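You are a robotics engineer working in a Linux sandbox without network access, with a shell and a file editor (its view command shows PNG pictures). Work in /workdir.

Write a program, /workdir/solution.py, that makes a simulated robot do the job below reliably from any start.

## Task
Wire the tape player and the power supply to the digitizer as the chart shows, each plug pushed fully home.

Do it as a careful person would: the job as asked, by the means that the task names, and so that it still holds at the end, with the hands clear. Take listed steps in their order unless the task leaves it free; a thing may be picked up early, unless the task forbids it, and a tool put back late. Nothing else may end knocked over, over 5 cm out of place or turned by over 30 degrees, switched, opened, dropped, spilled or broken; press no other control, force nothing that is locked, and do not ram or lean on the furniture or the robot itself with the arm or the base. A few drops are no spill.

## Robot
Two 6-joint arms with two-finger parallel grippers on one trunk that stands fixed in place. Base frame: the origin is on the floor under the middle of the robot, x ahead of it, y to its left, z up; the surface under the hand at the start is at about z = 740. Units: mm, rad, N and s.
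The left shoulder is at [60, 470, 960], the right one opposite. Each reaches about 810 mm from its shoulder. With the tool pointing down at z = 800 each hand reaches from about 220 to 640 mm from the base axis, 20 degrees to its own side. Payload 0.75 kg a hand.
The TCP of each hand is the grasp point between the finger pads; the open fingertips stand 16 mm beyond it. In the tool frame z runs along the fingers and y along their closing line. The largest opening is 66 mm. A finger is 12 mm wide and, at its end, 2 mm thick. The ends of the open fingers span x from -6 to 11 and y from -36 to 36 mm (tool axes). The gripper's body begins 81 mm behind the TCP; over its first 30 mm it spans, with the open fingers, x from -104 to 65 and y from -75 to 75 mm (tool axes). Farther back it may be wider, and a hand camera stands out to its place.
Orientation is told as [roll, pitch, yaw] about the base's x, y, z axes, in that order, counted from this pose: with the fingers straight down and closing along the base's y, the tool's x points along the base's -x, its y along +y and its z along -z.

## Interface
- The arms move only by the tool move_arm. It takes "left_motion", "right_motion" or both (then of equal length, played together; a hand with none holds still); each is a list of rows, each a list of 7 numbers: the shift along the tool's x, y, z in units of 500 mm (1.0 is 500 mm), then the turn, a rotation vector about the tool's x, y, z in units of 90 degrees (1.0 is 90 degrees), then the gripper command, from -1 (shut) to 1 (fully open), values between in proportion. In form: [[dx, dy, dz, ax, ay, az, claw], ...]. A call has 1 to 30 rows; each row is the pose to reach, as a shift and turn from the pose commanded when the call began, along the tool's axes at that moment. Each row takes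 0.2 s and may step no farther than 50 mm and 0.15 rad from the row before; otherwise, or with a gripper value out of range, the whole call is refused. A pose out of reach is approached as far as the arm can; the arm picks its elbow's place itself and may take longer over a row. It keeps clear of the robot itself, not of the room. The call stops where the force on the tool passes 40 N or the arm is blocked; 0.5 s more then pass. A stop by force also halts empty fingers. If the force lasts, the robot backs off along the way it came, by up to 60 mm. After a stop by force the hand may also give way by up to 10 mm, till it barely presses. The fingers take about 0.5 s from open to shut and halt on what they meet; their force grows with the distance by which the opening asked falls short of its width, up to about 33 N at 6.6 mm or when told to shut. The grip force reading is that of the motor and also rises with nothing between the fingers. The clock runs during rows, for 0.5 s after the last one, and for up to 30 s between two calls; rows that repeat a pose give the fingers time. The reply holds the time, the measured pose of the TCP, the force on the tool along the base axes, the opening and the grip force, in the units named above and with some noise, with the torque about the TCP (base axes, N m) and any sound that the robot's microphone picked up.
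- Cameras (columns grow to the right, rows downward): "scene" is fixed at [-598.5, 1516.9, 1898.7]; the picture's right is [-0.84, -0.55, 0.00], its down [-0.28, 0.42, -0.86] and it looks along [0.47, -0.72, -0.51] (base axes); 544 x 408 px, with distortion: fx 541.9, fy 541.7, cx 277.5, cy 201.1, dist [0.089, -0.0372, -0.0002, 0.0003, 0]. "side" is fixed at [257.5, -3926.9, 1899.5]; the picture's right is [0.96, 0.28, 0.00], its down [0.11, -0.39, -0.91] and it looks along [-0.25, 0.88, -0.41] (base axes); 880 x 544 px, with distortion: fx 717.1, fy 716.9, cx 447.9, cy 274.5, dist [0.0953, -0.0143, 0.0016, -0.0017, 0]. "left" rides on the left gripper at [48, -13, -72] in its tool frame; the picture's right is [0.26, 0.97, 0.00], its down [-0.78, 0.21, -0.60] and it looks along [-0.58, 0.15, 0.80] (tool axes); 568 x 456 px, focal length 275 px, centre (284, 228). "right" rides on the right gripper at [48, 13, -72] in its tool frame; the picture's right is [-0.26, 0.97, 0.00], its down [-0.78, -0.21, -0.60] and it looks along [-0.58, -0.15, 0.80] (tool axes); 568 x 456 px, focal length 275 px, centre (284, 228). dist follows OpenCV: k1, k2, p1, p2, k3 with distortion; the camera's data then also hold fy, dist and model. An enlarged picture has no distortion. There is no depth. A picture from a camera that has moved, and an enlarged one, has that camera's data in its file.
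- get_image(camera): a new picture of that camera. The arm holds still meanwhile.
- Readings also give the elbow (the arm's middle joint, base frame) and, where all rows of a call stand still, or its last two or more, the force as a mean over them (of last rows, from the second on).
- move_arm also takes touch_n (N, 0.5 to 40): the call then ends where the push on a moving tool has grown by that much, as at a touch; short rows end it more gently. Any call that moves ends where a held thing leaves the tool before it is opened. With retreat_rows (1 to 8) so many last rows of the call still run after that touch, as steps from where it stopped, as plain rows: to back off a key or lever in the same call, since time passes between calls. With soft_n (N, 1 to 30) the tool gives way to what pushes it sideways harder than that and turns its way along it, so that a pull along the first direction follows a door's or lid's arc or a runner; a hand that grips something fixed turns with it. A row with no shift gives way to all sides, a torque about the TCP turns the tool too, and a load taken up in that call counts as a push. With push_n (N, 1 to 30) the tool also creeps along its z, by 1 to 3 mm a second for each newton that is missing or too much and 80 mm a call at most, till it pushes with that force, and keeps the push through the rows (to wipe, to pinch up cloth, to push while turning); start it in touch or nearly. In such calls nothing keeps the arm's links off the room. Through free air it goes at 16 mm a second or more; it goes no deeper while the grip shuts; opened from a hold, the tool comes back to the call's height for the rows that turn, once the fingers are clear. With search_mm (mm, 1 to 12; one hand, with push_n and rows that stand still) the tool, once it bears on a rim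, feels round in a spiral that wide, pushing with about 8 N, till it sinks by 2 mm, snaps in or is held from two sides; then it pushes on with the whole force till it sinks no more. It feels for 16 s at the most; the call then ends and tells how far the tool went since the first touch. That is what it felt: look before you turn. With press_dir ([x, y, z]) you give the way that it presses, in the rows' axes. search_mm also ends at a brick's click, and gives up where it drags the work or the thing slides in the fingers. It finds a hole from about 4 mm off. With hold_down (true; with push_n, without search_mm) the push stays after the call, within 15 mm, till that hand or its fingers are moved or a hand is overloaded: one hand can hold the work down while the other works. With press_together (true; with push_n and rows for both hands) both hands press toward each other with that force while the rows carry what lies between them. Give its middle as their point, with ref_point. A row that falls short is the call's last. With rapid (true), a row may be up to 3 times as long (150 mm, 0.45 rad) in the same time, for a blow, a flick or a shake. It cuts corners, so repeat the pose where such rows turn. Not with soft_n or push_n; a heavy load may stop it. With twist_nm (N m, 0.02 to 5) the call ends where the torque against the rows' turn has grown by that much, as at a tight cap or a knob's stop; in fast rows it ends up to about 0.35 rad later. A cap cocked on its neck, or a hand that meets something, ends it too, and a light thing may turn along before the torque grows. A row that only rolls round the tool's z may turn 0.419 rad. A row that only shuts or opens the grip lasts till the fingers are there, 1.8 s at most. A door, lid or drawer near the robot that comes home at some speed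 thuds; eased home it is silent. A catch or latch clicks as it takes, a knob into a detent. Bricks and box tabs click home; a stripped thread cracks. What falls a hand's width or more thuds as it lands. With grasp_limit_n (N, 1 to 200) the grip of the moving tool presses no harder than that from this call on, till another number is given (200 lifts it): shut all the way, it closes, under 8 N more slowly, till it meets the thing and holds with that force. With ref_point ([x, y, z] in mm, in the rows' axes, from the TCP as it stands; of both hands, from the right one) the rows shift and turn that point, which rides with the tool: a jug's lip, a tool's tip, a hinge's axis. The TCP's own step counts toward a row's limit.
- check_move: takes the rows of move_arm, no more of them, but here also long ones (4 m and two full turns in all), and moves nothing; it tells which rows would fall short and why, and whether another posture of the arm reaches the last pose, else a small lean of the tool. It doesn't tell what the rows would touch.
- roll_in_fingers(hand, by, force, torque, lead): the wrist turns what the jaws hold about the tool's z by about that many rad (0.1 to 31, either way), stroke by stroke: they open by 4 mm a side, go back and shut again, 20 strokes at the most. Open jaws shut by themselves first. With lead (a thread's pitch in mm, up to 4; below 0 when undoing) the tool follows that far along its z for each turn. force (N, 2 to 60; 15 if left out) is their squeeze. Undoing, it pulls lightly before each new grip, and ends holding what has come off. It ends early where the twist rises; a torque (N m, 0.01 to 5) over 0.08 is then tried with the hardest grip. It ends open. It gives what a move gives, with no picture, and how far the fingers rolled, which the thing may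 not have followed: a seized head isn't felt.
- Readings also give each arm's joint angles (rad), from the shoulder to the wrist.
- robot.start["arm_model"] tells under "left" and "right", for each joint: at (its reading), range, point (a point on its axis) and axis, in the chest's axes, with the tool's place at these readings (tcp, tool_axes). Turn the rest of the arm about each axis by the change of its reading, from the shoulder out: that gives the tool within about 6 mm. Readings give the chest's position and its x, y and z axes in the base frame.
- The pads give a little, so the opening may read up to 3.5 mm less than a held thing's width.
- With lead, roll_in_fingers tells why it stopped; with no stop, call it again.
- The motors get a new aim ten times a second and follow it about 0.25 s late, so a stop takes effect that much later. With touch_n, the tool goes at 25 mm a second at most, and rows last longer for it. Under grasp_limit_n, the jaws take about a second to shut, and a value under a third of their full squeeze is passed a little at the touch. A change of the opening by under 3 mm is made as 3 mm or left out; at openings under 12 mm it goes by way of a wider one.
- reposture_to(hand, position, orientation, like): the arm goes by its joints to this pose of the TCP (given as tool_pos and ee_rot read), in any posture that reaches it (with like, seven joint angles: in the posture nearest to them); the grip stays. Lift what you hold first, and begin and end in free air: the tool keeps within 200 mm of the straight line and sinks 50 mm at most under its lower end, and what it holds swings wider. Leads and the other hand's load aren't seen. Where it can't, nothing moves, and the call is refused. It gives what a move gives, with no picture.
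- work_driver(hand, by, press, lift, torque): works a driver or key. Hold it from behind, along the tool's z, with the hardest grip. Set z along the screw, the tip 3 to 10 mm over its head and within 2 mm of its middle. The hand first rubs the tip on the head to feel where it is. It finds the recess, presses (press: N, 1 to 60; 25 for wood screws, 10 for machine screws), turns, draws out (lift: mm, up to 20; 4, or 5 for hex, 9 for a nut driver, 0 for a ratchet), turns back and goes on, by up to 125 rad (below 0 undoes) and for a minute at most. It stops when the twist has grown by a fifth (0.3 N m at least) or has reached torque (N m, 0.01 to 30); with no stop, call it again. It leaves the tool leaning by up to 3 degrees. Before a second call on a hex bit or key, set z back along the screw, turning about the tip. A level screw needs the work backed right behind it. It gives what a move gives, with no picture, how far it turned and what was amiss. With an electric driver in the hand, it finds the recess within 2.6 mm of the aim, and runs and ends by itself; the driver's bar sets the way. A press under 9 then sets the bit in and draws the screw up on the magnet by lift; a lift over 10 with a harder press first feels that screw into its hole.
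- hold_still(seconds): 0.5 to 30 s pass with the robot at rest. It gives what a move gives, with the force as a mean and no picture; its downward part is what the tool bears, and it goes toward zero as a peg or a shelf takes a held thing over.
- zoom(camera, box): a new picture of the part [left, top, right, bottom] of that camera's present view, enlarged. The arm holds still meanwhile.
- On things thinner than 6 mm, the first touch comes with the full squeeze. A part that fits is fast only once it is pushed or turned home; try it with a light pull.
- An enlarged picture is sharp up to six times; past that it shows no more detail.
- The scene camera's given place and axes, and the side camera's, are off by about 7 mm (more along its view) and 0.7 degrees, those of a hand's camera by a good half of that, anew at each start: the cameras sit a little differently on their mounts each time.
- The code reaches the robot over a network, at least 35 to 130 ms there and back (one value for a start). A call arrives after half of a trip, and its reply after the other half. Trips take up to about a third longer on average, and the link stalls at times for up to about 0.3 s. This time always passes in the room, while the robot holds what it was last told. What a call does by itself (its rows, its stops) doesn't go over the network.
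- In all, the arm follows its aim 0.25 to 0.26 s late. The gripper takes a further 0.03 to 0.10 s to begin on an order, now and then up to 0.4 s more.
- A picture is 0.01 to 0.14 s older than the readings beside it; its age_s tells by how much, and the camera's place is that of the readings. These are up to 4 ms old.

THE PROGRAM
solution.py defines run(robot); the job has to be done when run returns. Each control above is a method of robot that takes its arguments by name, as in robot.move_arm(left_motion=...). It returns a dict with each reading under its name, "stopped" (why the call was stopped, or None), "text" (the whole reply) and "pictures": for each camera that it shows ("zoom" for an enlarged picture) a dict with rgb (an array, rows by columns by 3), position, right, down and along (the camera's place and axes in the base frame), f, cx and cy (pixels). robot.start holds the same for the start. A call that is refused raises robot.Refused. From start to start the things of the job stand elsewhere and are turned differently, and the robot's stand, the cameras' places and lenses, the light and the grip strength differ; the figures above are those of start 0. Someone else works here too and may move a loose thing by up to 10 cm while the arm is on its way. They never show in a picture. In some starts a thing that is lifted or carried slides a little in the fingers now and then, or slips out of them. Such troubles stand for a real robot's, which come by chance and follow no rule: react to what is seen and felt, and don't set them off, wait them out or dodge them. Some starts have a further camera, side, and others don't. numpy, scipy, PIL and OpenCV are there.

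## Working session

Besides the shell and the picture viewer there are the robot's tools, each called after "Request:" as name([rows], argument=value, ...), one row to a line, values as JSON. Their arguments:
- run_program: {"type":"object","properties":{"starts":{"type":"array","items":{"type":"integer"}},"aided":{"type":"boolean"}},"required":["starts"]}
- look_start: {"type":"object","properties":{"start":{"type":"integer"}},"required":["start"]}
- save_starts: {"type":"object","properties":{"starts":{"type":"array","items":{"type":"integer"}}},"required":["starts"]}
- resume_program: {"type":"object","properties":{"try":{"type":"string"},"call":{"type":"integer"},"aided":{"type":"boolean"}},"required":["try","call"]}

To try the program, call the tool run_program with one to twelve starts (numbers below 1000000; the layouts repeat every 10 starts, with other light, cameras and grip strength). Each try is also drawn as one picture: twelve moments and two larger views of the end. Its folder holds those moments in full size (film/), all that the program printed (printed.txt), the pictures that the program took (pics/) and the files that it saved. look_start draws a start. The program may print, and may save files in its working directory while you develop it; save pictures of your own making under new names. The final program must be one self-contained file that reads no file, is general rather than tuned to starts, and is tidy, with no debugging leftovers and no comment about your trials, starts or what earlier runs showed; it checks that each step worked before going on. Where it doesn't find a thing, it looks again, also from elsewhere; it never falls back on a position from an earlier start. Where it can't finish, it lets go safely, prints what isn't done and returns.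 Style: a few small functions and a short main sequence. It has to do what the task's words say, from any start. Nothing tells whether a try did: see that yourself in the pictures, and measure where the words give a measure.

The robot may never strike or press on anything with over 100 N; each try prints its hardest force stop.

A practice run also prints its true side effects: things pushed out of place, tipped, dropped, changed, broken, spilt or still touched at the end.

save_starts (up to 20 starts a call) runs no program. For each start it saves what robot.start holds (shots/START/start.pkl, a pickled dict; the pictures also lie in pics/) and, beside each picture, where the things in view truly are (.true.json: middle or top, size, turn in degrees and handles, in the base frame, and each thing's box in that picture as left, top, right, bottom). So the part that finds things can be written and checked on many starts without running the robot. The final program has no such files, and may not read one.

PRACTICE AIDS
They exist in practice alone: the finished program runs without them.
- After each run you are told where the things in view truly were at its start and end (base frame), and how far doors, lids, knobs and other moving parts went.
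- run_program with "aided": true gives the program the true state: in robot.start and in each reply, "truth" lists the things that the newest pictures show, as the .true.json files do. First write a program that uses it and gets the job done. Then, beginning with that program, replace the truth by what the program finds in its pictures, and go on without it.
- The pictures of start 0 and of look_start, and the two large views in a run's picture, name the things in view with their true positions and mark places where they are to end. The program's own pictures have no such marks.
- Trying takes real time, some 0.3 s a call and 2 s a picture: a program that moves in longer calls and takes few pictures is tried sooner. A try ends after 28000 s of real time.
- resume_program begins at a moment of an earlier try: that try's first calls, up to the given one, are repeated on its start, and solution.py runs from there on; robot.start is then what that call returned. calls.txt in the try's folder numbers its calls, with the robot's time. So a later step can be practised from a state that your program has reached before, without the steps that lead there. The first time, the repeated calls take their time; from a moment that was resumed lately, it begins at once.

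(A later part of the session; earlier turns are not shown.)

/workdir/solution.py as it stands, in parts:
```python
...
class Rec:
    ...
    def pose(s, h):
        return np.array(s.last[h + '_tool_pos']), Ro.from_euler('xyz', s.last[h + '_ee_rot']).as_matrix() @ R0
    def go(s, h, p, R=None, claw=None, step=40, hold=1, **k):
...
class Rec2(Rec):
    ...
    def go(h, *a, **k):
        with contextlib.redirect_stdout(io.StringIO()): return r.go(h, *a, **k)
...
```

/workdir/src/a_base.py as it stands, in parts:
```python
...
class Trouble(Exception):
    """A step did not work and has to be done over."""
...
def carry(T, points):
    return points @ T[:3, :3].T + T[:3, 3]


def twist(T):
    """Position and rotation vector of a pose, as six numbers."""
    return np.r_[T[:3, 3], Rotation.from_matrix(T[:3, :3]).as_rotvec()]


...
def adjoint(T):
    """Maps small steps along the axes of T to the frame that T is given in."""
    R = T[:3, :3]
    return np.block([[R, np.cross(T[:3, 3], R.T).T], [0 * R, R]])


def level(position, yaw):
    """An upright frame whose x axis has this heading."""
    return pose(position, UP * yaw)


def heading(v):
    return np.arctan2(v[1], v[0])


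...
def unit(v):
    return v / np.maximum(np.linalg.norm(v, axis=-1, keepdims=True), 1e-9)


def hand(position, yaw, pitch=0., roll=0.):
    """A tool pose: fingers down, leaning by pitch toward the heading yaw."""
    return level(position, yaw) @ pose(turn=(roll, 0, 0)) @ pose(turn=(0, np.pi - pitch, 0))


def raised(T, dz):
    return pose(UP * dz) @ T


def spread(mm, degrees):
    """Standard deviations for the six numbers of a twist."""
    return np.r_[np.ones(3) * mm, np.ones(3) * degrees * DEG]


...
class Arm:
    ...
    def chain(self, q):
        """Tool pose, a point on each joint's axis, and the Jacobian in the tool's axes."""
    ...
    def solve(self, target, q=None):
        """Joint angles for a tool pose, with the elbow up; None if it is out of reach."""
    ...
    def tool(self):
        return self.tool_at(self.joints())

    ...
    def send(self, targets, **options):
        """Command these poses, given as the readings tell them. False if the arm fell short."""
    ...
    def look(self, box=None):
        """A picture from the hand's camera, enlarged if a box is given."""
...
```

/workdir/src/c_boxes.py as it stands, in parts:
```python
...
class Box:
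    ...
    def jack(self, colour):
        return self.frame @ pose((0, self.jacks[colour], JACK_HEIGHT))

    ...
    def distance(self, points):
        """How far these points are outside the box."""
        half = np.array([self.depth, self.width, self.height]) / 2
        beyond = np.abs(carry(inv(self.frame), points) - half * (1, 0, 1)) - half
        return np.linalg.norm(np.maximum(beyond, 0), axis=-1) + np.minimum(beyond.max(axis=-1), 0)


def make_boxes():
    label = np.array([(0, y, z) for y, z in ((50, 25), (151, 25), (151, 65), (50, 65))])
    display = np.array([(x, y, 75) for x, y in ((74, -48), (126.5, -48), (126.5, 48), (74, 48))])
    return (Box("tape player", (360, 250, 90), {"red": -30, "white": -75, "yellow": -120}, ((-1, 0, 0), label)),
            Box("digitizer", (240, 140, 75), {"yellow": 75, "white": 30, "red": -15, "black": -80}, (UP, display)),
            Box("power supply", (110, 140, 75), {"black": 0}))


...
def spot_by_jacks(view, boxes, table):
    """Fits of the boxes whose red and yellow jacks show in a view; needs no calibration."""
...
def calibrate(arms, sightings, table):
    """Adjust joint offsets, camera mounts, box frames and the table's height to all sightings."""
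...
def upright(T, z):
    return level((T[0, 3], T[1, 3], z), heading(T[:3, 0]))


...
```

View /workdir/tmp/m0.png

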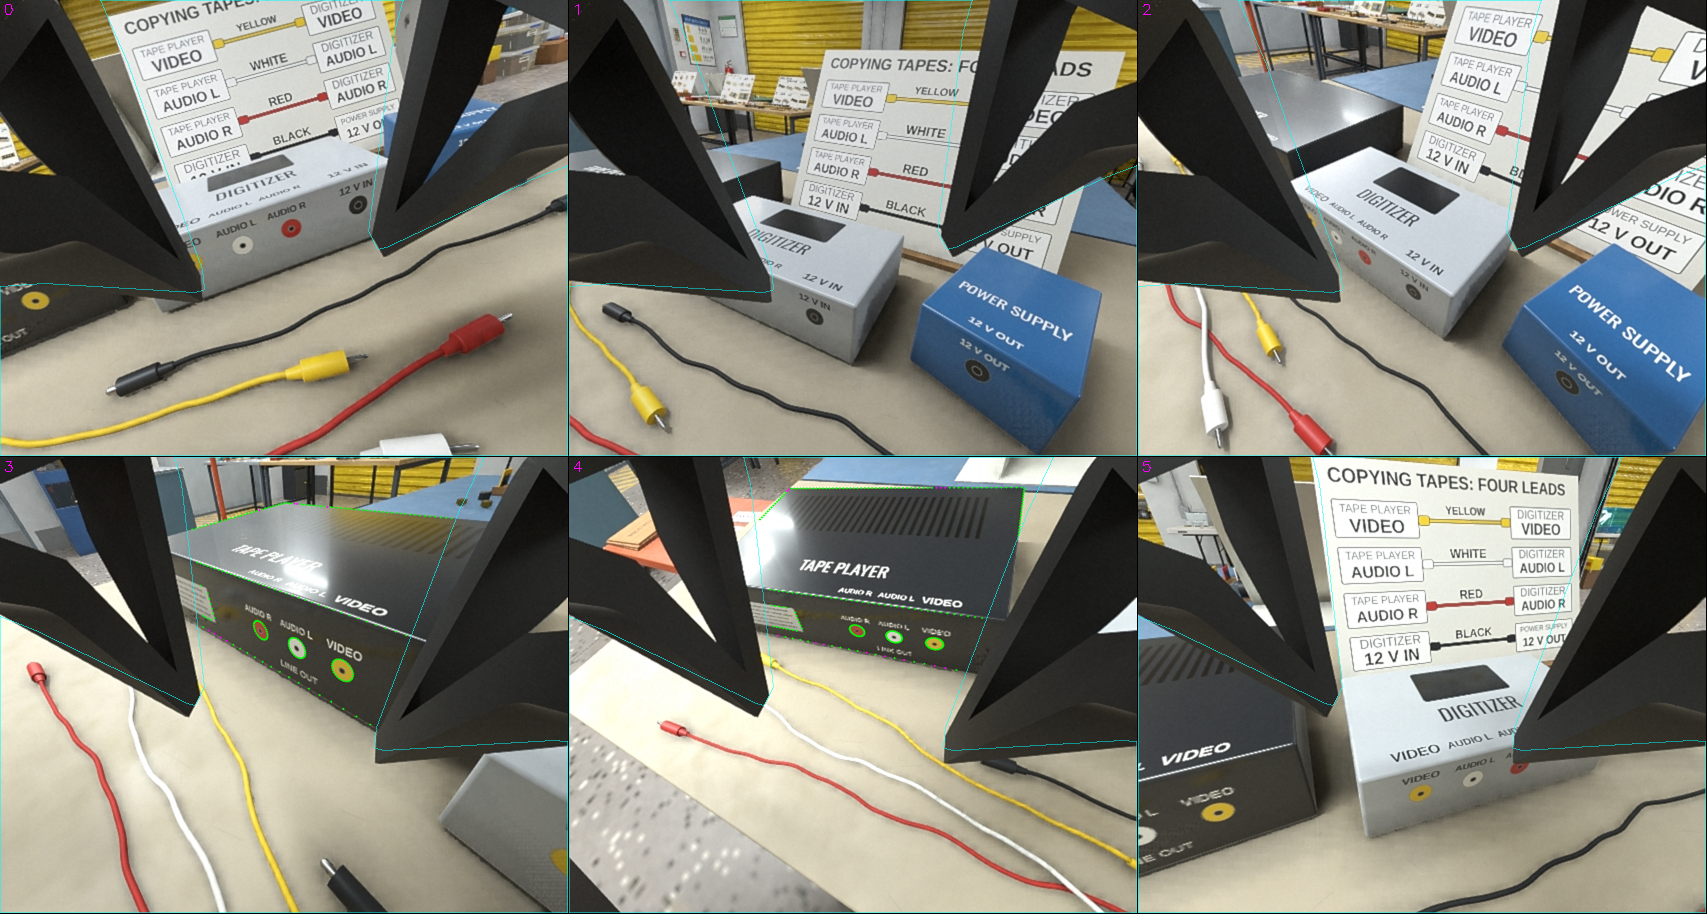

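```bash
cd /workdir; cat > src/f_cell.py <<'EOF'


# ---------------------------------------------------------------- the work place

# Balls round the gripper's body and camera: x, y, z in the tool frame, radius.
HAND_BALLS = np.array([(0, -55, -97, 28), (0, 0, -97, 30), (0, 55, -97, 28), (-72, 0, -112, 36),
                       (52, 0, -76, 20), (0, 0, -150, 40), (0, 0, -50, 28)])
LOWER_VIEW = unit(np.array([0., -.4, 1.]))
LOWER_HALVES = [(0, 0, 284, 228), (284, 0, 568, 228)]


class Cell:
    """The robot and what it knows of the things before it."""

    def __init__(self, robot):
        self.robot, self.table = robot, TABLE
        self.arms = [Arm(robot, "left"), Arm(robot, "right")]
        self.boxes = self.player, self.digitizer, self.supply = make_boxes()

    def balls(self, arm, q):
        T, joints, _ = arm.chain(q)
        links = np.vstack([np.linspace(joints[1], joints[2], 6)[2:], np.linspace(joints[2], joints[4], 7)[1:]])
        return np.vstack([carry(T, HAND_BALLS[:, :3]), links]), np.r_[HAND_BALLS[:, 3], [45] * len(links)]

    def room(self, arm, q):
        """The least gap between the arm and the table, the boxes, the chart and the robot's plank."""
        points, radii = self.balls(arm, q)
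        gaps = [points[:, 2] - self.table, np.hypot(*np.maximum(points[:, [0, 2]] - PLANK_EDGE, 0).T)]
        gaps += [box.distance(points) for box in self.boxes if box.frame is not None]
        x, y, z = carry(inv(self.digitizer.frame), points).T
        gaps.append(np.max([165 + .25 * z - x, z - 300, y - 220], axis=0))
        return (np.min(gaps, axis=0) - radii).min()

    def posture(self, arm, target, gap=5.):
        """Joint angles for a tool pose if it is in easy reach and clear of things, else None."""
        q = arm.solve(target)
        if q is None or q[2] < .45 or q[4] < .25:
            return None
        inside = np.minimum(q - arm.limits[:, 0], arm.limits[:, 1] - q).min() > .08
        return q if inside and self.room(arm, q) > gap else None

    def park(self, arm):
        side = np.sign(arm.shoulder[1])
        rest = hand((250, 400 * side, 1070), 0)
        if np.linalg.norm(arm.tool()[:3, 3] - rest[:3, 3]) > 40:
            self.travel(arm, rest)

    def travel(self, arm, target, **options):
        """Go to a pose over the tops of the boxes, with the other arm out of the way."""
        here, safe = arm.tool(), self.table + 150
        ups = [raised(T, safe - T[2, 3]) for T in (here, target) if T[2, 3] < safe]
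        return arm.go(*[T for T in ups if arm.solve(T) is not None], target, **options)

    def use(self, arm):
        self.park(self.arms[arm is self.arms[0]])
        return arm


PLANK_EDGE = np.array([175., 835.])


def aimed(arm, point, distance, yaw, pitch, roll=0.):
    """The tool pose from which the camera has a point in the part of its view below the fingers."""
    T = hand((0, 0, 0), yaw, pitch, roll)
    return pose(point - carry(T @ arm.mount, distance * LOWER_VIEW)) @ T


def spot_boxes(cell):
    """First, rough frames of the tape player and the digitizer."""
    wanted = [cell.player, cell.digitizer]
    for side, pitch, yaw in itertools.product((1, -1), (28, 12), (-20, -50, 10, 40)):
        arm = cell.use(cell.arms[side < 0])
        cell.travel(arm, hand((290, 70 * side, 1030), yaw * DEG, pitch * DEG))
        for part in LOWER_HALVES + [(142, 60, 426, 288)]:
            for box, fit in spot_by_jacks(arm.look(part), wanted, cell.table).items():
                box.frame = upright(fit.pose(), cell.table)
        if all(box.frame is not None for box in wanted):
            return
    raise Trouble("the tape player and the digitizer were not both found")


def calibration_poses(cell, arm, count):
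    """Poses that look at the jacks in such different postures that they tell most about the arm."""
    rng, options = np.random.default_rng(0), []
    for box in [cell.player, cell.digitizer] * 150:
        middle = box.jack("white")[:3, 3]
        yaw = heading(box.frame[:3, 0]) + rng.uniform(-70, 70) * DEG
        T = aimed(arm, middle, rng.uniform(200, 330), yaw, rng.uniform(0, 55) * DEG, rng.uniform(-35, 35) * DEG)
        faces = -unit(carry(inv(box.jack("white")), (T @ arm.mount)[:3, 3]))[0] > .55
        q = cell.posture(arm, T, 35) if faces and T[2, 3] > cell.table + 130 else None
        if q is not None:
            to_jack = inv(box.jack("white")) @ T
            J = np.hstack([adjoint(to_jack) @ arm.chain(q)[2], adjoint(to_jack @ arm.mount), np.eye(6)[:, [0, 1, 5]]])
            options.append((T, J / spread(.6, .2)[:, None]))
    info, chosen = np.diag(np.r_[[1.5 * DEG] * 6, spread(2.5, .3), 20, 20, .1] ** -2), []
    while options and len(chosen) < count:
        T, J = options.pop(np.argmax([np.linalg.slogdet(info + J.T @ J)[1] for _, J in options]))
        info += J.T @ J
        chosen.append(T)
    return sorted(chosen, key=lambda T: heading(-T[:3, 0]))


def calibrate_arms(cell):
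    wanted, views = [cell.player, cell.digitizer], []
    for arm in cell.arms:
        cell.use(arm)
        for T in calibration_poses(cell, arm, 8):
            cell.travel(arm, T, settle=4)
            views += [arm.look(), arm.look((142, 0, 426, 228))]
    sightings = [item for view in views for item in spot_by_jacks(view, wanted, cell.table).items()]
    cell.table, misses, _ = calibrate(cell.arms, sightings, cell.table)
    fits = [(box, Fit(view, box.outline, box.frame, spread(3, 1), 4)) for view in views for box in wanted]
    sightings = [(box, fit) for box, fit in fits if fit.count > 50 and fit.quality > .6]
    cell.table, misses, cov = calibrate(cell.arms, sightings, cell.table)
    note("calibration", len(sightings), np.median(misses), misses.max(), cell.table, [(a.offset / DEG, twist(inv(a.given_mount) @ a.mount) / spread(1, 1)) for a in cell.arms])
    note([(carry(b.frame, np.array([b.depth / 2, 0, 0])), heading(b.frame[:3, 0]) / DEG) for b in wanted])
EOF
cat > dev/hook.py <<'EOF'


# ======== development hooks
import pickle as _pickle, traceback as _tb
np.set_printoptions(precision=1, suppress=True, linewidth=220, legacy="1.25")
_LOG = []


def note(*a):
    def f(x):
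        if isinstance(x, (float, np.floating)): return round(float(x), 2)
        if isinstance(x, (list, tuple)): return type(x)(f(y) for y in x)
        return x
    print(f"[{len(_LOG) - 1}]", *[str(f(x)).replace("array", "") for x in a])


class _Spy:
    def __init__(self, robot):
        self._r, self.start, self.Refused, self.cell = robot, robot.start, robot.Refused, None
        _LOG.append(("start", {}, robot.start))

    def __getattr__(self, name):
        def call(**k):
            o = getattr(self._r, name)(**k)
            c = _CELLS[-1] if _CELLS else None
            _LOG.append((name, k, o, c and dict(arms=[(a.offset.copy(), a.mount.copy(), a.sent.copy()) for a in c.arms], table=c.table, boxes=[None if b.frame is None else b.frame.copy() for b in c.boxes])))
            return o
        return call


_CELLS = []
_cell_init = Cell.__init__
def _init(self, robot):
    _cell_init(self, robot); _CELLS.append(self)
Cell.__init__ = _init
_run = run


def run(robot):
    try:
        _run(_Spy(robot))
    finally:
        _pickle.dump(_LOG, open("log.pkl", "wb"))
EOF
cat > dev/build.sh <<'EOF'
#!/bin/bash
# build.sh [experiment file]  -> solution.py with development hooks
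cd /workdir; cat src/*.py $1 dev/hook.py > solution.py; python3 -m py_compile solution.py && wc -l solution.py; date
EOF
chmod +x dev/build.sh
cat > dev/x1.py <<'EOF'
def run(robot):
    cell = Cell(robot)
    for arm in cell.arms: cell.park(arm)
    spot_boxes(cell)
    note([(carry(b.frame, np.array([b.depth / 2, 0, 0])), heading(b.frame[:3, 0]) / DEG) for b in cell.boxes[:2]])
    calibrate_arms(cell)
    row = level(cell.digitizer.frame[:3, 3], heading(cell.digitizer.frame[:3, 0] + cell.player.frame[:3, 0]))
    for y, x in [(-220, -100), (-220, -240), (10, -240), (10, -100), (240, -100), (240, -240), (470, -240), (470, -100)]:
        point = carry(row, np.array([x, y, 0]))
        arms = cell.arms[::-1] if y < 100 else cell.arms
        for arm, (d, pitch, yaw) in itertools.product(arms, itertools.product((300, 340), (12, 25, 0), (0, 30, -30, 60, -60))):
            T = aimed(arm, point, d, heading(row[:3, 0]) + yaw * DEG, pitch * DEG)
            if cell.posture(arm, T, 25) is not None: break
        else:
            note("no view", x, y); continue
        note("station", x, y, arm.side, d, pitch, yaw)
        cell.travel(cell.use(arm), T)
        for part in LOWER_HALVES: arm.look(part)
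    for arm in cell.arms:
        cell.travel(cell.use(arm), hand(carry(row, np.array([-170, 100, 130])), heading(row[:3, 0]) + np.pi / 2 * np.sign(arm.shoulder[1]), -10 * DEG))
        for arm.opening in (66, 40, 13):
            arm.send([arm.sent] * 5); arm.look()
        arm.opening = 66
    cell.travel(arm, hand((330, -200, 1050), 150 * DEG, 10 * DEG)); arm.look()
EOF
dev/build.sh dev/x1.py
```

```text
672 solution.py
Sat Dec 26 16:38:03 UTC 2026
```

Request:
run_program(starts=[0,1,2,3,4,5,6,7,8,9], aided=true)

```text
start 0: the program ran to its end; ended at 125 s after 98 calls; force stops 0; side effects: none; picture: runs/008_start0/film.png
truly, at the start (base frame, mm): yellow lead middle [413.0, 141.0, 743.0]; yellow plug middle [440.0, 354.0, 746.0], turned -7.0 degrees; yellow plug middle [384.0, -71.0, 746.0], turned 172.0 degrees; white lead middle [366.0, 146.0, 743.0]; white plug middle [393.0, 388.0, 746.0], turned -7.0 degrees; white plug middle [328.0, -94.0, 747.0], turned 173.0 degrees; red lead middle [339.0, 120.0, 743.0]; red plug middle [309.0, 402.0, 746.0], turned 11.0 degrees; red plug middle [369.0, -163.0, 746.0], turned 12.0 degrees; black lead middle [435.0, -137.0, 743.0]; black plug middle [423.0, 55.0, 746.0], turned -179.0 degrees; black plug middle [447.0, -328.0, 746.0], turned 174.0 degrees; digitizer middle [559.0, -66.0, 777.0], turned -88.0 degrees; power supply middle [576.0, -305.0, 777.0], turned -106.0 degrees
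truly, at the end (base frame, mm): yellow lead middle [413.0, 141.0, 743.0]; yellow plug middle [440.0, 354.0, 746.0], turned -7.0 degrees; yellow plug middle [384.0, -71.0, 746.0], turned 172.0 degrees; white lead middle [366.0, 146.0, 743.0]; white plug middle [393.0, 388.0, 746.0], turned -7.0 degrees; white plug middle [328.0, -94.0, 747.0], turned 173.0 degrees; red lead middle [339.0, 120.0, 743.0]; red plug middle [309.0, 402.0, 746.0], turned 11.0 degrees; red plug middle [369.0, -163.0, 746.0], turned 12.0 degrees; black lead middle [435.0, -137.0, 743.0]; black plug middle [423.0, 55.0, 746.0], turned -179.0 degrees; digitizer middle [559.0, -66.0, 777.0], turned -88.0 degrees; power supply middle [576.0, -305.0, 777.0], turned -106.0 degrees
[6] [(([616.6, 272.2, 740. ]), 6.51), (([556.1, -76.6, 740. ]), 1.5)]
[55] calibration 46 2.55 5.55 740.05 [(([-0. ,  0.2, -0.4, -0.5,  1.3,  0.1]), ([-0.4, -0.7,  0.9,  0.1,  0. ,  0. ])), (([ 0.5,  0.1, -0.1, -1. , -0.3, -2.6]), ([ 2.4, -1.1, -0.6,  0.3,  0.3,  0.1]))]
[55] [(([616.7, 284.5, 740.1]), 7.07), (([558.4, -64.5, 740.1]), 2.24)]
[55] station -100 -220 right 300 12 0
[58] station -240 -220 right 300 12 0
[61] station -240 10 right 300 12 0
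[64] station -100 10 right 300 12 0
[67] station -100 240 left 300 12 0
[71] station -240 240 left 300 12 0
[74] station -240 470 left 300 12 0
[77] station -100 470 left 300 12 0

start 1: the program ran to its end; ended at 97 s after 102 calls; force stops 2, the hardest at 40 N; side effects: none; picture: runs/008_start1/film.png
truly, at the start (base frame, mm): yellow lead middle [436.0, 22.0, 743.0]; yellow plug middle [456.0, 222.0, 746.0], turned 14.0 degrees; yellow plug middle [362.0, -175.0, 746.0], turned 163.0 degrees; white lead middle [403.0, 86.0, 743.0]; white plug middle [366.0, 324.0, 746.0], turned -174.0 degrees; white plug middle [436.0, -151.0, 746.0], turned -3.0 degrees; red lead middle [322.0, -81.0, 743.0]; red plug middle [381.0, 197.0, 747.0], turned -152.0 degrees; red plug middle [264.0, -359.0, 746.0], turned -8.0 degrees; black lead middle [352.0, -91.0, 743.0]; black plug middle [434.0, 68.0, 747.0], turned -57.0 degrees; black plug middle [331.0, -278.0, 746.0], turned 174.0 degrees; power supply middle [514.0, -343.0, 777.0], turned -118.0 degrees; digitizer middle [563.0, -119.0, 777.0], turned -94.0 degrees; tape player middle [614.0, 219.0, 785.0], turned -91.0 degrees
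truly, at the end (base frame, mm): yellow lead middle [436.0, 22.0, 743.0]; yellow plug middle [456.0, 222.0, 746.0], turned 14.0 degrees; yellow plug middle [362.0, -175.0, 746.0], turned 163.0 degrees; white lead middle [403.0, 86.0, 743.0]; white plug middle [366.0, 324.0, 746.0], turned -174.0 degrees; white plug middle [436.0, -151.0, 746.0], turned -3.0 degrees; red lead middle [322.0, -81.0, 743.0]; red plug middle [381.0, 197.0, 747.0], turned -152.0 degrees; red plug middle [264.0, -359.0, 746.0], turned -8.0 degrees; black lead middle [352.0, -91.0, 743.0]; black plug middle [434.0, 68.0, 747.0], turned -57.0 degrees; black plug middle [331.0, -278.0, 746.0], turned 174.0 degrees; tape player middle [614.0, 219.0, 785.0], turned -91.0 degrees; power supply middle [514.0, -343.0, 777.0], turned -118.0 degrees; digitizer middle [563.0, -119.0, 777.0], turned -94.0 degrees
[6] [(([613.2, 226.6, 740. ]), -1.07), (([ 560.2, -111.4,  740. ]), -4.9)]
[55] calibration 46 2.34 4.75 740.24 [(([ 0.6, -0.1,  0.6, -0.9, -0.9,  1.5]), ([ 1.1,  0.4, -3.7, -0.1, -0.2, -0.2])), (([-0.4,  0.2, -0.2,  1. ,  1. ,  3.5]), ([ 2.1, -0.9, 11.4, -0. , -0.1, -0. ]))]
[55] [(([611.8, 219.6, 740.2]), -0.93), (([ 560.3, -118.8,  740.2]), -4.5)]
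[55] station -100 -220 right 300 12 0
[59] station -240 -220 right 300 12 0
[63] station -240 10 right 300 12 0
[67] station -100 10 right 300 12 0
[71] station -100 240 left 300 12 0
[75] station -240 240 left 300 12 0
[78] station -240 470 left 300 12 0
[81] station -100 470 left 300 12 0

start 2: the program ran to its end; ended at 122 s after 98 calls; force stops 0; side effects: none; picture: runs/008_start2/film.png
truly, at the start (base frame, mm): yellow lead middle [388.0, -55.0, 743.0]; yellow plug middle [534.0, 101.0, 746.0], turned -49.0 degrees; yellow plug middle [245.0, -215.0, 746.0], turned 137.0 degrees; white lead middle [418.0, 74.0, 743.0]; white plug middle [621.0, 209.0, 747.0], turned -63.0 degrees; white plug middle [215.0, -60.0, 746.0], turned 124.0 degrees; red lead middle [486.0, 96.0, 743.0]; red plug middle [667.0, 316.0, 746.0], turned -36.0 degrees; red plug middle [306.0, -123.0, 746.0], turned -33.0 degrees; black lead middle [370.0, -141.0, 743.0]; black plug middle [534.0, -58.0, 746.0], turned -79.0 degrees; black plug middle [241.0, -280.0, 746.0], turned 143.0 degrees; digitizer middle [477.0, -202.0, 777.0], turned -130.0 degrees; power supply middle [351.0, -370.0, 777.0], turned -132.0 degrees
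truly, at the end (base frame, mm): yellow lead middle [388.0, -55.0, 743.0]; yellow plug middle [534.0, 101.0, 746.0], turned -49.0 degrees; yellow plug middle [245.0, -215.0, 746.0], turned 137.0 degrees; white lead middle [418.0, 74.0, 743.0]; white plug middle [621.0, 209.0, 747.0], turned -63.0 degrees; white plug middle [215.0, -60.0, 746.0], turned 124.0 degrees; red lead middle [486.0, 96.0, 743.0]; red plug middle [667.0, 316.0, 746.0], turned -36.0 degrees; red plug middle [306.0, -123.0, 746.0], turned -33.0 degrees; black lead middle [370.0, -141.0, 743.0]; black plug middle [534.0, -58.0, 746.0], turned -79.0 degrees; black plug middle [241.0, -280.0, 746.0], turned 143.0 degrees; digitizer middle [477.0, -202.0, 777.0], turned -130.0 degrees; power supply middle [351.0, -370.0, 777.0], turned -132.0 degrees; wiring chart middle [544.0, -487.0, 882.0], turned -135.0 degrees
[6] [(([750.5, -42.5, 740. ]), -41.8), (([ 457.8, -223.2,  740. ]), -42.97)]
[55] calibration 52 2.7 6.99 738.99 [(([ 0.1,  0.8, -0.5, -2.8,  2.3,  2.7]), ([-0.6, -2.8, -7.3,  0.1,  0.2,  0.1])), (([-0.6,  0.1, -0.3,  3.8, -0.7,  2.9]), ([  0.3,   1.2, -11.2,   0. ,   0.2,   0.2]))]
[55] [(([759.1,   0. , 739. ]), -39.07), (([ 478.3, -194.8,  739. ]), -39.8)]
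[55] station -100 -220 right 300 12 0
[58] station -240 -220 right 300 12 0
[61] station -240 10 right 300 12 0
[64] station -100 10 right 300 12 0
[67] station -100 240 left 300 12 0
[71] station -240 240 left 300 12 0
[74] station -240 470 left 300 12 0
[77] station -100 470 left 300 12 0

start 3: the program ran to its end; ended at 126 s after 98 calls; force stops 0; side effects: none; picture: runs/008_start3/film.png
truly, at the start (base frame, mm): yellow lead middle [551.0, 146.0, 746.0]; yellow plug middle [716.0, 274.0, 746.0], turned -48.0 degrees; yellow plug middle [353.0, 89.0, 748.0], turned 105.0 degrees; white lead middle [413.0, 109.0, 743.0]; white plug middle [624.0, 232.0, 747.0], turned -71.0 degrees; white plug middle [205.0, -19.0, 746.0], turned 123.0 degrees; red lead middle [469.0, 135.0, 744.0]; red plug middle [688.0, 314.0, 746.0], turned 131.0 degrees; red plug middle [274.0, -64.0, 746.0], turned -31.0 degrees; black lead middle [361.0, 22.0, 744.0]; black plug middle [451.0, 189.0, 746.0], turned 143.0 degrees; black plug middle [281.0, -151.0, 746.0], turned -27.0 degrees; digitizer middle [496.0, -163.0, 777.0], turned -130.0 degrees; power supply middle [326.0, -291.0, 777.0], turned -143.0 degrees; wiring chart middle [531.0, -434.0, 882.0], turned -140.0 degrees
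truly, at the end (base frame, mm): yellow lead middle [551.0, 146.0, 746.0]; yellow plug middle [716.0, 274.0, 746.0], turned -48.0 degrees; yellow plug middle [353.0, 89.0, 748.0], turned 105.0 degrees; white lead middle [413.0, 109.0, 743.0]; white plug middle [624.0, 232.0, 747.0], turned -71.0 degrees; white plug middle [205.0, -19.0, 746.0], turned 123.0 degrees; red lead middle [469.0, 135.0, 744.0]; red plug middle [688.0, 314.0, 746.0], turned 131.0 degrees; red plug middle [274.0, -64.0, 746.0], turned -31.0 degrees; black lead middle [361.0, 22.0, 744.0]; black plug middle [451.0, 189.0, 746.0], turned 143.0 degrees; black plug middle [281.0, -151.0, 746.0], turned -27.0 degrees; power supply middle [326.0, -291.0, 777.0], turned -143.0 degrees; digitizer middle [496.0, -163.0, 777.0], turned -130.0 degrees; wiring chart middle [531.0, -434.0, 882.0], turned -140.0 degrees
[6] [(([803.6,  36.1, 740. ]), -37.68), (([ 503.7, -146.5,  740. ]), -41.37)]
[55] calibration 46 4.04 10.12 739.63 [(([-0.2,  0.6, -1.3,  0.7, -0.9,  1.7]), ([-1.9, -0.4,  1. ,  0.4, -0.3, -0.2])), (([-0.6, -0.2, -0. ,  1.4, -1.7,  3.2]), ([-0.7,  2.8,  8.1,  0.3, -0.4, -0.2]))]
[55] [(([801. ,  24.1, 739.6]), -36.67), (([ 505. , -163.9,  739.6]), -40.46)]
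[55] station -100 -220 right 300 12 0
[58] station -240 -220 right 300 12 0
[61] station -240 10 right 300 12 30
[64] station -100 10 right 300 12 0
[67] station -100 240 left 300 12 0
[71] station -240 240 left 300 12 0
[74] station -240 470 left 300 12 0
[77] station -100 470 left 300 12 0

start 4: the program ran to its end; ended at 112 s after 102 calls; force stops 0; side effects: none; picture: runs/008_start4/film.png
truly, at the start (base frame, mm): yellow lead middle [523.0, 97.0, 743.0]; yellow plug middle [660.0, 259.0, 746.0], turned -37.0 degrees; yellow plug middle [356.0, -36.0, 746.0], turned 122.0 degrees; white lead middle [384.0, 144.0, 743.0]; white plug middle [549.0, 324.0, 746.0], turned -42.0 degrees; white plug middle [218.0, -35.0, 746.0], turned 137.0 degrees; red lead middle [469.0, 89.0, 743.0]; red plug middle [633.0, 321.0, 746.0], turned -31.0 degrees; red plug middle [292.0, -133.0, 746.0], turned -34.0 degrees; black lead middle [412.0, -81.0, 743.0]; black plug middle [577.0, 16.0, 746.0], turned 117.0 degrees; black plug middle [246.0, -176.0, 746.0], turned 103.0 degrees; digitizer middle [459.0, -216.0, 777.0], turned -131.0 degrees; power supply middle [286.0, -383.0, 777.0], turned -149.0 degrees; wiring chart middle [508.0, -461.0, 882.0], turned -141.0 degrees
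truly, at the end (base frame, mm): yellow lead middle [523.0, 97.0, 743.0]; yellow plug middle [660.0, 259.0, 746.0], turned -37.0 degrees; yellow plug middle [356.0, -36.0, 746.0], turned 122.0 degrees; white lead middle [384.0, 144.0, 743.0]; white plug middle [549.0, 324.0, 746.0], turned -42.0 degrees; white plug middle [218.0, -35.0, 746.0], turned 137.0 degrees; red lead middle [469.0, 89.0, 743.0]; red plug middle [633.0, 321.0, 746.0], turned -31.0 degrees; red plug middle [292.0, -133.0, 746.0], turned -34.0 degrees; black lead middle [412.0, -81.0, 743.0]; black plug middle [577.0, 16.0, 746.0], turned 117.0 degrees; black plug middle [246.0, -176.0, 746.0], turned 103.0 degrees; digitizer middle [459.0, -216.0, 777.0], turned -131.0 degrees; power supply middle [286.0, -383.0, 777.0], turned -149.0 degrees; wiring chart middle [508.0, -461.0, 882.0], turned -141.0 degrees
[6] [(([756.8, -30.9, 740. ]), -42.69), (([ 465.2, -212.1,  740. ]), -40.28)]
[55] calibration 42 2.35 7.15 740.86 [(([ 0.5,  0.1,  0.1, -0.8, -0.8, -0.2]), ([ 1.1,  2.8, -5.2,  0.3,  0.1,  0.1])), (([-0.8, -0.1,  0.1,  1.5,  0.9,  0.8]), ([-1.9,  1.6,  4.5, -0.1, -0.1, -0. ]))]
[55] [(([751.9, -44. , 740.9]), -43.98), (([ 457.4, -218.4,  740.9]), -41.34)]
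[55] station -100 -220 right 300 12 0
[59] station -240 -220 right 300 12 0
[63] station -240 10 right 300 12 0
[67] station -100 10 right 300 12 0
[71] station -100 240 left 300 12 0
[75] station -240 240 left 300 12 0
[78] station -240 470 left 300 12 0
[81] station -100 470 left 300 12 0

start 5: the program ran to its end; ended at 111 s after 102 calls; force stops 0; side effects: none; picture: runs/008_start5/film.png
truly, at the start (base frame, mm): yellow lead middle [547.0, 111.0, 743.0]; yellow plug middle [720.0, 237.0, 746.0], turned -50.0 degrees; yellow plug middle [363.0, 1.0, 746.0], turned 117.0 degrees; white lead middle [470.0, 170.0, 743.0]; white plug middle [638.0, 347.0, 746.0], turned -30.0 degrees; white plug middle [302.0, -7.0, 746.0], turned 134.0 degrees; red lead middle [446.0, 97.0, 743.0]; red plug middle [649.0, 295.0, 746.0], turned -42.0 degrees; red plug middle [242.0, -101.0, 746.0], turned -42.0 degrees; black lead middle [431.0, -19.0, 743.0]; black plug middle [595.0, 81.0, 746.0], turned -56.0 degrees; black plug middle [270.0, -123.0, 746.0], turned 127.0 degrees; digitizer middle [502.0, -199.0, 777.0], turned -138.0 degrees; power supply middle [382.0, -387.0, 777.0], turned -151.0 degrees
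truly, at the end (base frame, mm): yellow lead middle [547.0, 111.0, 743.0]; yellow plug middle [720.0, 237.0, 746.0], turned -50.0 degrees; yellow plug middle [363.0, 1.0, 746.0], turned 117.0 degrees; white lead middle [470.0, 170.0, 743.0]; white plug middle [638.0, 347.0, 746.0], turned -30.0 degrees; white plug middle [302.0, -7.0, 746.0], turned 134.0 degrees; red lead middle [446.0, 97.0, 743.0]; red plug middle [649.0, 295.0, 746.0], turned -42.0 degrees; red plug middle [242.0, -101.0, 746.0], turned -42.0 degrees; black lead middle [431.0, -19.0, 743.0]; black plug middle [595.0, 81.0, 746.0], turned -56.0 degrees; black plug middle [270.0, -123.0, 746.0], turned 127.0 degrees; digitizer middle [502.0, -199.0, 777.0], turned -138.0 degrees; power supply middle [382.0, -387.0, 777.0], turned -151.0 degrees; tape player middle [741.0, 35.0, 785.0], turned -135.0 degrees; wiring chart middle [651.0, -392.0, 882.0], turned -134.0 degrees
[6] [(([762. ,  33.7, 740. ]), -45.25), (([ 519.1, -200.2,  740. ]), -49.69)]
[55] calibration 45 2.77 5.6 741.8 [(([-1. , -0.6,  0.4,  3.2, -0.4, -0.8]), ([ 0.8,  1. , -5.7, -0. ,  0.1,  0.1])), (([-0.5, -0.4,  0.6,  1.2, -0.4, -0.9]), ([-3.8, -2.3, -1.9,  0.1, -0. ,  0. ]))]
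[55] [(([740.8,  35. , 741.8]), -44.74), (([ 502.4, -199.5,  741.8]), -48.12)]
[55] station -100 -220 right 300 12 0
[59] station -240 -220 right 300 12 0
[63] station -240 10 right 300 12 30
[67] station -100 10 right 300 12 0
[71] station -100 240 left 300 12 0
[75] station -240 240 left 300 12 0
[78] station -240 470 left 300 12 0
[81] station -100 470 left 300 25 0

start 6: the program ran to its end; ended at 128 s after 98 calls; force stops 0; side effects: none; picture: runs/008_start6/film.png
truly, at the start (base frame, mm): yellow lead middle [419.0, 92.0, 744.0]; yellow plug middle [415.0, 302.0, 746.0], turned 11.0 degrees; yellow plug middle [419.0, -120.0, 746.0], turned -175.0 degrees; white lead middle [367.0, 211.0, 744.0]; white plug middle [434.0, 445.0, 746.0], turned 167.0 degrees; white plug middle [314.0, -27.0, 746.0], turned -13.0 degrees; red lead middle [423.0, 122.0, 743.0]; red plug middle [350.0, 396.0, 746.0], turned -173.0 degrees; red plug middle [486.0, -153.0, 746.0], turned 0.0 degrees; black lead middle [439.0, -47.0, 743.0]; black plug middle [460.0, 144.0, 746.0], turned 179.0 degrees; black plug middle [433.0, -237.0, 746.0], turned -172.0 degrees; power supply middle [554.0, -305.0, 777.0], turned -115.0 degrees; digitizer middle [605.0, -76.0, 777.0], turned -82.0 degrees; tape player middle [624.0, 257.0, 785.0], turned -88.0 degrees
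truly, at the end (base frame, mm): yellow lead middle [419.0, 92.0, 744.0]; yellow plug middle [415.0, 302.0, 746.0], turned 11.0 degrees; yellow plug middle [419.0, -120.0, 746.0], turned -175.0 degrees; white lead middle [367.0, 211.0, 744.0]; white plug middle [434.0, 445.0, 746.0], turned 167.0 degrees; white plug middle [314.0, -27.0, 746.0], turned -13.0 degrees; red lead middle [423.0, 122.0, 743.0]; red plug middle [350.0, 396.0, 746.0], turned -173.0 degrees; red plug middle [486.0, -153.0, 746.0], turned 0.0 degrees; black lead middle [439.0, -47.0, 743.0]; black plug middle [460.0, 144.0, 746.0], turned 179.0 degrees; black plug middle [433.0, -237.0, 746.0], turned -172.0 degrees; power supply middle [554.0, -305.0, 777.0], turned -115.0 degrees; digitizer middle [605.0, -76.0, 777.0], turned -82.0 degrees
[6] [(([655. , 233.1, 740. ]), -1.14), (([618.7, -99.3, 740. ]), 4.0)]
[55] calibration 44 2.79 6.14 737.41 [(([-1. ,  0.4, -0.3,  3.6,  1.1,  1.1]), ([ 1.2, -0.5, -4.4,  0. , -0.1, -0.1])), (([-0.8,  0. ,  0.5,  0.3,  1.6, -0.5]), ([ 0. , -0.7,  3.4, -0.1,  0.3,  0.2]))]
[55] [(([620.3, 251.3, 737.4]), 1.71), (([600.4, -82. , 737.4]), 7.24)]
[55] station -100 -220 right 300 12 0
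[58] station -240 -220 right 300 12 0
[61] station -240 10 right 300 12 0
[64] station -100 10 right 300 12 0
[67] station -100 240 left 300 12 0
[71] station -240 240 left 300 12 0
[74] station -240 470 left 300 12 0
[77] station -100 470 left 300 12 0

start 7: the program ran to its end; ended at 115 s after 98 calls; force stops 0; side effects: none; picture: runs/008_start7/film.png
truly, at the start (base frame, mm): yellow lead middle [478.0, 220.0, 743.0]; yellow plug middle [459.0, 433.0, 746.0], turned 5.0 degrees; yellow plug middle [495.0, 7.0, 746.0], turned -176.0 degrees; white lead middle [307.0, -21.0, 743.0]; white plug middle [316.0, 223.0, 746.0], turned -2.0 degrees; white plug middle [296.0, -265.0, 746.0], turned 177.0 degrees; red lead middle [423.0, 87.0, 743.0]; red plug middle [429.0, 369.0, 746.0], turned 176.0 degrees; red plug middle [475.0, -185.0, 746.0], turned 25.0 degrees; black lead middle [399.0, -123.0, 743.0]; black plug middle [427.0, 67.0, 746.0], turned 172.0 degrees; black plug middle [371.0, -312.0, 746.0], turned -1.0 degrees; tape player middle [659.0, 260.0, 785.0], turned -93.0 degrees; digitizer middle [600.0, -69.0, 777.0], turned -88.0 degrees; power supply middle [583.0, -289.0, 777.0], turned -91.0 degrees
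truly, at the end (base frame, mm): yellow lead middle [478.0, 220.0, 743.0]; yellow plug middle [459.0, 433.0, 746.0], turned 5.0 degrees; yellow plug middle [495.0, 7.0, 746.0], turned -176.0 degrees; white lead middle [307.0, -21.0, 743.0]; white plug middle [316.0, 223.0, 746.0], turned -2.0 degrees; white plug middle [296.0, -265.0, 746.0], turned 177.0 degrees; red lead middle [423.0, 87.0, 743.0]; red plug middle [429.0, 369.0, 746.0], turned 176.0 degrees; red plug middle [475.0, -185.0, 746.0], turned 25.0 degrees; black lead middle [399.0, -123.0, 743.0]; black plug middle [427.0, 67.0, 746.0], turned 172.0 degrees; black plug middle [371.0, -312.0, 746.0], turned -1.0 degrees; power supply middle [583.0, -289.0, 777.0], turned -91.0 degrees; digitizer middle [600.0, -69.0, 777.0], turned -88.0 degrees
[6] [(([666.2, 228.1, 740. ]), -5.06), (([596.4, -98.5, 740. ]), -0.07)]
[55] calibration 47 2.99 6.18 739.27 [(([-1.5,  0.2, -0.1,  1.2,  2.4,  0.2]), ([ 0.7, -4.2, -0.2, -0.5,  0.1,  0.1])), (([ 0. , -0.2,  0.1,  2.5, -1.6,  1.6]), ([-1.8,  2. ,  4.1, -0. ,  0.6,  0.5]))]
[55] [(([654. , 270.4, 739.3]), -1.78), (([600.7, -60. , 739.3]), 3.13)]
[55] station -100 -220 right 300 12 0
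[58] station -240 -220 right 300 12 0
[61] station -240 10 right 300 12 0
[64] station -100 10 right 300 12 0
[67] station -100 240 left 300 12 0
[71] station -240 240 left 300 12 0
[74] station -240 470 left 300 12 0
[77] station -100 470 left 300 12 0

start 8: the program crashed; ended at 97 s after 84 calls; force stops 0; side effects: none; picture: runs/008_start8/film.png
truly, at the start (base frame, mm): yellow lead middle [447.0, -150.0, 743.0]; yellow plug middle [570.0, 25.0, 746.0], turned -35.0 degrees; yellow plug middle [323.0, -325.0, 746.0], turned 144.0 degrees; white lead middle [449.0, 35.0, 744.0]; white plug middle [588.0, 235.0, 746.0], turned -36.0 degrees; white plug middle [300.0, -156.0, 746.0], turned 136.0 degrees; red lead middle [409.0, -26.0, 743.0]; red plug middle [588.0, 179.0, 746.0], turned 157.0 degrees; red plug middle [205.0, -219.0, 746.0], turned -40.0 degrees; black lead middle [384.0, -175.0, 743.0]; black plug middle [508.0, -29.0, 746.0], turned 137.0 degrees; black plug middle [260.0, -321.0, 746.0], turned 129.0 degrees; digitizer middle [492.0, -325.0, 777.0], turned -141.0 degrees; power supply middle [349.0, -464.0, 777.0], turned -134.0 degrees; wiring chart middle [573.0, -569.0, 882.0], turned -134.0 degrees
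truly, at the end (base frame, mm): yellow lead middle [447.0, -150.0, 743.0]; yellow plug middle [570.0, 25.0, 746.0], turned -35.0 degrees; yellow plug middle [323.0, -325.0, 746.0], turned 144.0 degrees; white lead middle [449.0, 35.0, 744.0]; white plug middle [588.0, 235.0, 746.0], turned -36.0 degrees; white plug middle [300.0, -156.0, 746.0], turned 136.0 degrees; red lead middle [409.0, -26.0, 743.0]; red plug middle [588.0, 179.0, 746.0], turned 157.0 degrees; red plug middle [205.0, -219.0, 746.0], turned -40.0 degrees; black lead middle [384.0, -175.0, 743.0]; black plug middle [508.0, -29.0, 746.0], turned 137.0 degrees; black plug middle [260.0, -321.0, 746.0], turned 129.0 degrees; power supply middle [349.0, -464.0, 777.0], turned -134.0 degrees; tape player middle [771.0, -120.0, 785.0], turned -139.0 degrees; digitizer middle [492.0, -325.0, 777.0], turned -141.0 degrees
[6] [(([759.3, -94. , 740. ]), -46.77), (([ 488.7, -309.4,  740. ]), -49.56)]
[55] calibration 46 2.73 5.2 740.48 [(([ 1.2,  0. ,  0.2, -3.4, -1.7,  0.2]), ([-0.7,  2.3, -0.7, -0.2,  0.1,  0.1])), (([-0.2, -0. , -0. ,  0.8, -0.9, -0.4]), ([-1.3,  2.5,  2.8,  0. , -0. , -0. ]))]
[55] [(([ 774.3, -119.6,  740.5]), -48.87), (([ 496. , -323.9,  740.5]), -51.5)]
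[55] station -100 -220 right 300 12 0
[59] station -240 -220 right 300 12 0
[63] station -240 10 right 300 12 0
[67] station -100 10 right 300 12 0
[71] station -100 240 left 300 25 0
[75] station -240 240 left 300 12 0
[78] station -240 470 left 300 12 0
[81] station -100 470 left 300 25 30
Traceback (most recent call last):
  File "solution.py", line 670, in run
    _run(_Spy(robot))
    ~~~~^^^^^^^^^^^^^
  File "solution.py", line 625, in run
    cell.travel(cell.use(arm), hand(carry(row, np.array([-170, 100, 130])), heading(row[:3, 0]) + np.pi / 2 * np.sign(arm.shoulder[1]), -10 * DEG))
    ~~~~~~~~~~~^^^^^^^^^^^^^^^^^^^^^^^^^^^^^^^^^^^^^^^^^^^^^^^^^^^^^^^^^^^^^^^^^^^^^^^^^^^^^^^^^^^^^^^^^^^^^^^^^^^^^^^^^^^^^^^^^^^^^^^^^^^^^^^^^^^^
  File "solution.py", line 541, in travel
    return arm.go(*[T for T in ups if arm.solve(T) is not None], target, **options)
           ~~~~~~^^^^^^^^^^^^^^^^^^^^^^^^^^^^^^^^^^^^^^^^^^^^^^^^^^^^^^^^^^^^^^^^^^
  File "solution.py", line 204, in go
    raise Trouble(f"the {self.side} arm can't reach")
<run_path>.Trouble: the left arm can't reach

start 9: the program ran to its end; ended at 126 s after 98 calls; force stops 0; side effects: none; picture: runs/008_start9/film.png
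truly, at the start (base frame, mm): yellow lead middle [418.0, 174.0, 743.0]; yellow plug middle [445.0, 386.0, 746.0], turned -5.0 degrees; yellow plug middle [389.0, -37.0, 746.0], turned 172.0 degrees; white lead middle [408.0, 19.0, 744.0]; white plug middle [361.0, 249.0, 746.0], turned 33.0 degrees; white plug middle [384.0, -222.0, 746.0], turned 175.0 degrees; red lead middle [320.0, 38.0, 743.0]; red plug middle [346.0, 321.0, 746.0], turned -2.0 degrees; red plug middle [293.0, -245.0, 746.0], turned -1.0 degrees; black lead middle [424.0, -126.0, 743.0]; black plug middle [459.0, 63.0, 746.0], turned 166.0 degrees; black plug middle [388.0, -314.0, 746.0], turned 161.0 degrees; power supply middle [544.0, -271.0, 777.0], turned -89.0 degrees; digitizer middle [595.0, -70.0, 777.0], turned -90.0 degrees; tape player middle [632.0, 264.0, 785.0], turned -91.0 degrees
truly, at the end (base frame, mm): yellow lead middle [418.0, 174.0, 743.0]; yellow plug middle [445.0, 386.0, 746.0], turned -5.0 degrees; yellow plug middle [389.0, -37.0, 746.0], turned 172.0 degrees; white lead middle [408.0, 19.0, 744.0]; white plug middle [361.0, 249.0, 746.0], turned 33.0 degrees; white plug middle [384.0, -222.0, 746.0], turned 175.0 degrees; red lead middle [320.0, 38.0, 743.0]; red plug middle [346.0, 321.0, 746.0], turned -2.0 degrees; red plug middle [293.0, -245.0, 746.0], turned -1.0 degrees; black lead middle [424.0, -126.0, 743.0]; black plug middle [459.0, 63.0, 746.0], turned 166.0 degrees; black plug middle [388.0, -314.0, 746.0], turned 161.0 degrees; power supply middle [544.0, -271.0, 777.0], turned -89.0 degrees; digitizer middle [595.0, -70.0, 777.0], turned -90.0 degrees
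[6] [(([623.6, 238.6, 740. ]), -0.84), (([581.2, -96.8, 740. ]), -1.01)]
[55] calibration 46 2.8 6.38 740.71 [(([-0.9,  0. , -0.1, -0.3,  3.1, -0.3]), ([0. , 0.7, 8.7, 0.4, 0.2, 0.1])), (([-0.8, -0.3, -0.1,  4.7, -0.6,  0.3]), ([-0.8,  2.7,  3.6,  0.3,  0.3,  0.2]))]
[55] [(([625. , 274.7, 740.7]), 0.42), (([594. , -59.8, 740.7]), 1.02)]
[55] station -100 -220 right 300 12 0
[58] station -240 -220 right 300 12 0
[61] station -240 10 right 300 12 0
[64] station -100 10 right 300 12 0
[67] station -100 240 left 300 12 0
[71] station -240 240 left 300 12 0
[74] station -240 470 left 300 12 0
[77] station -100 470 left 300 12 0
```

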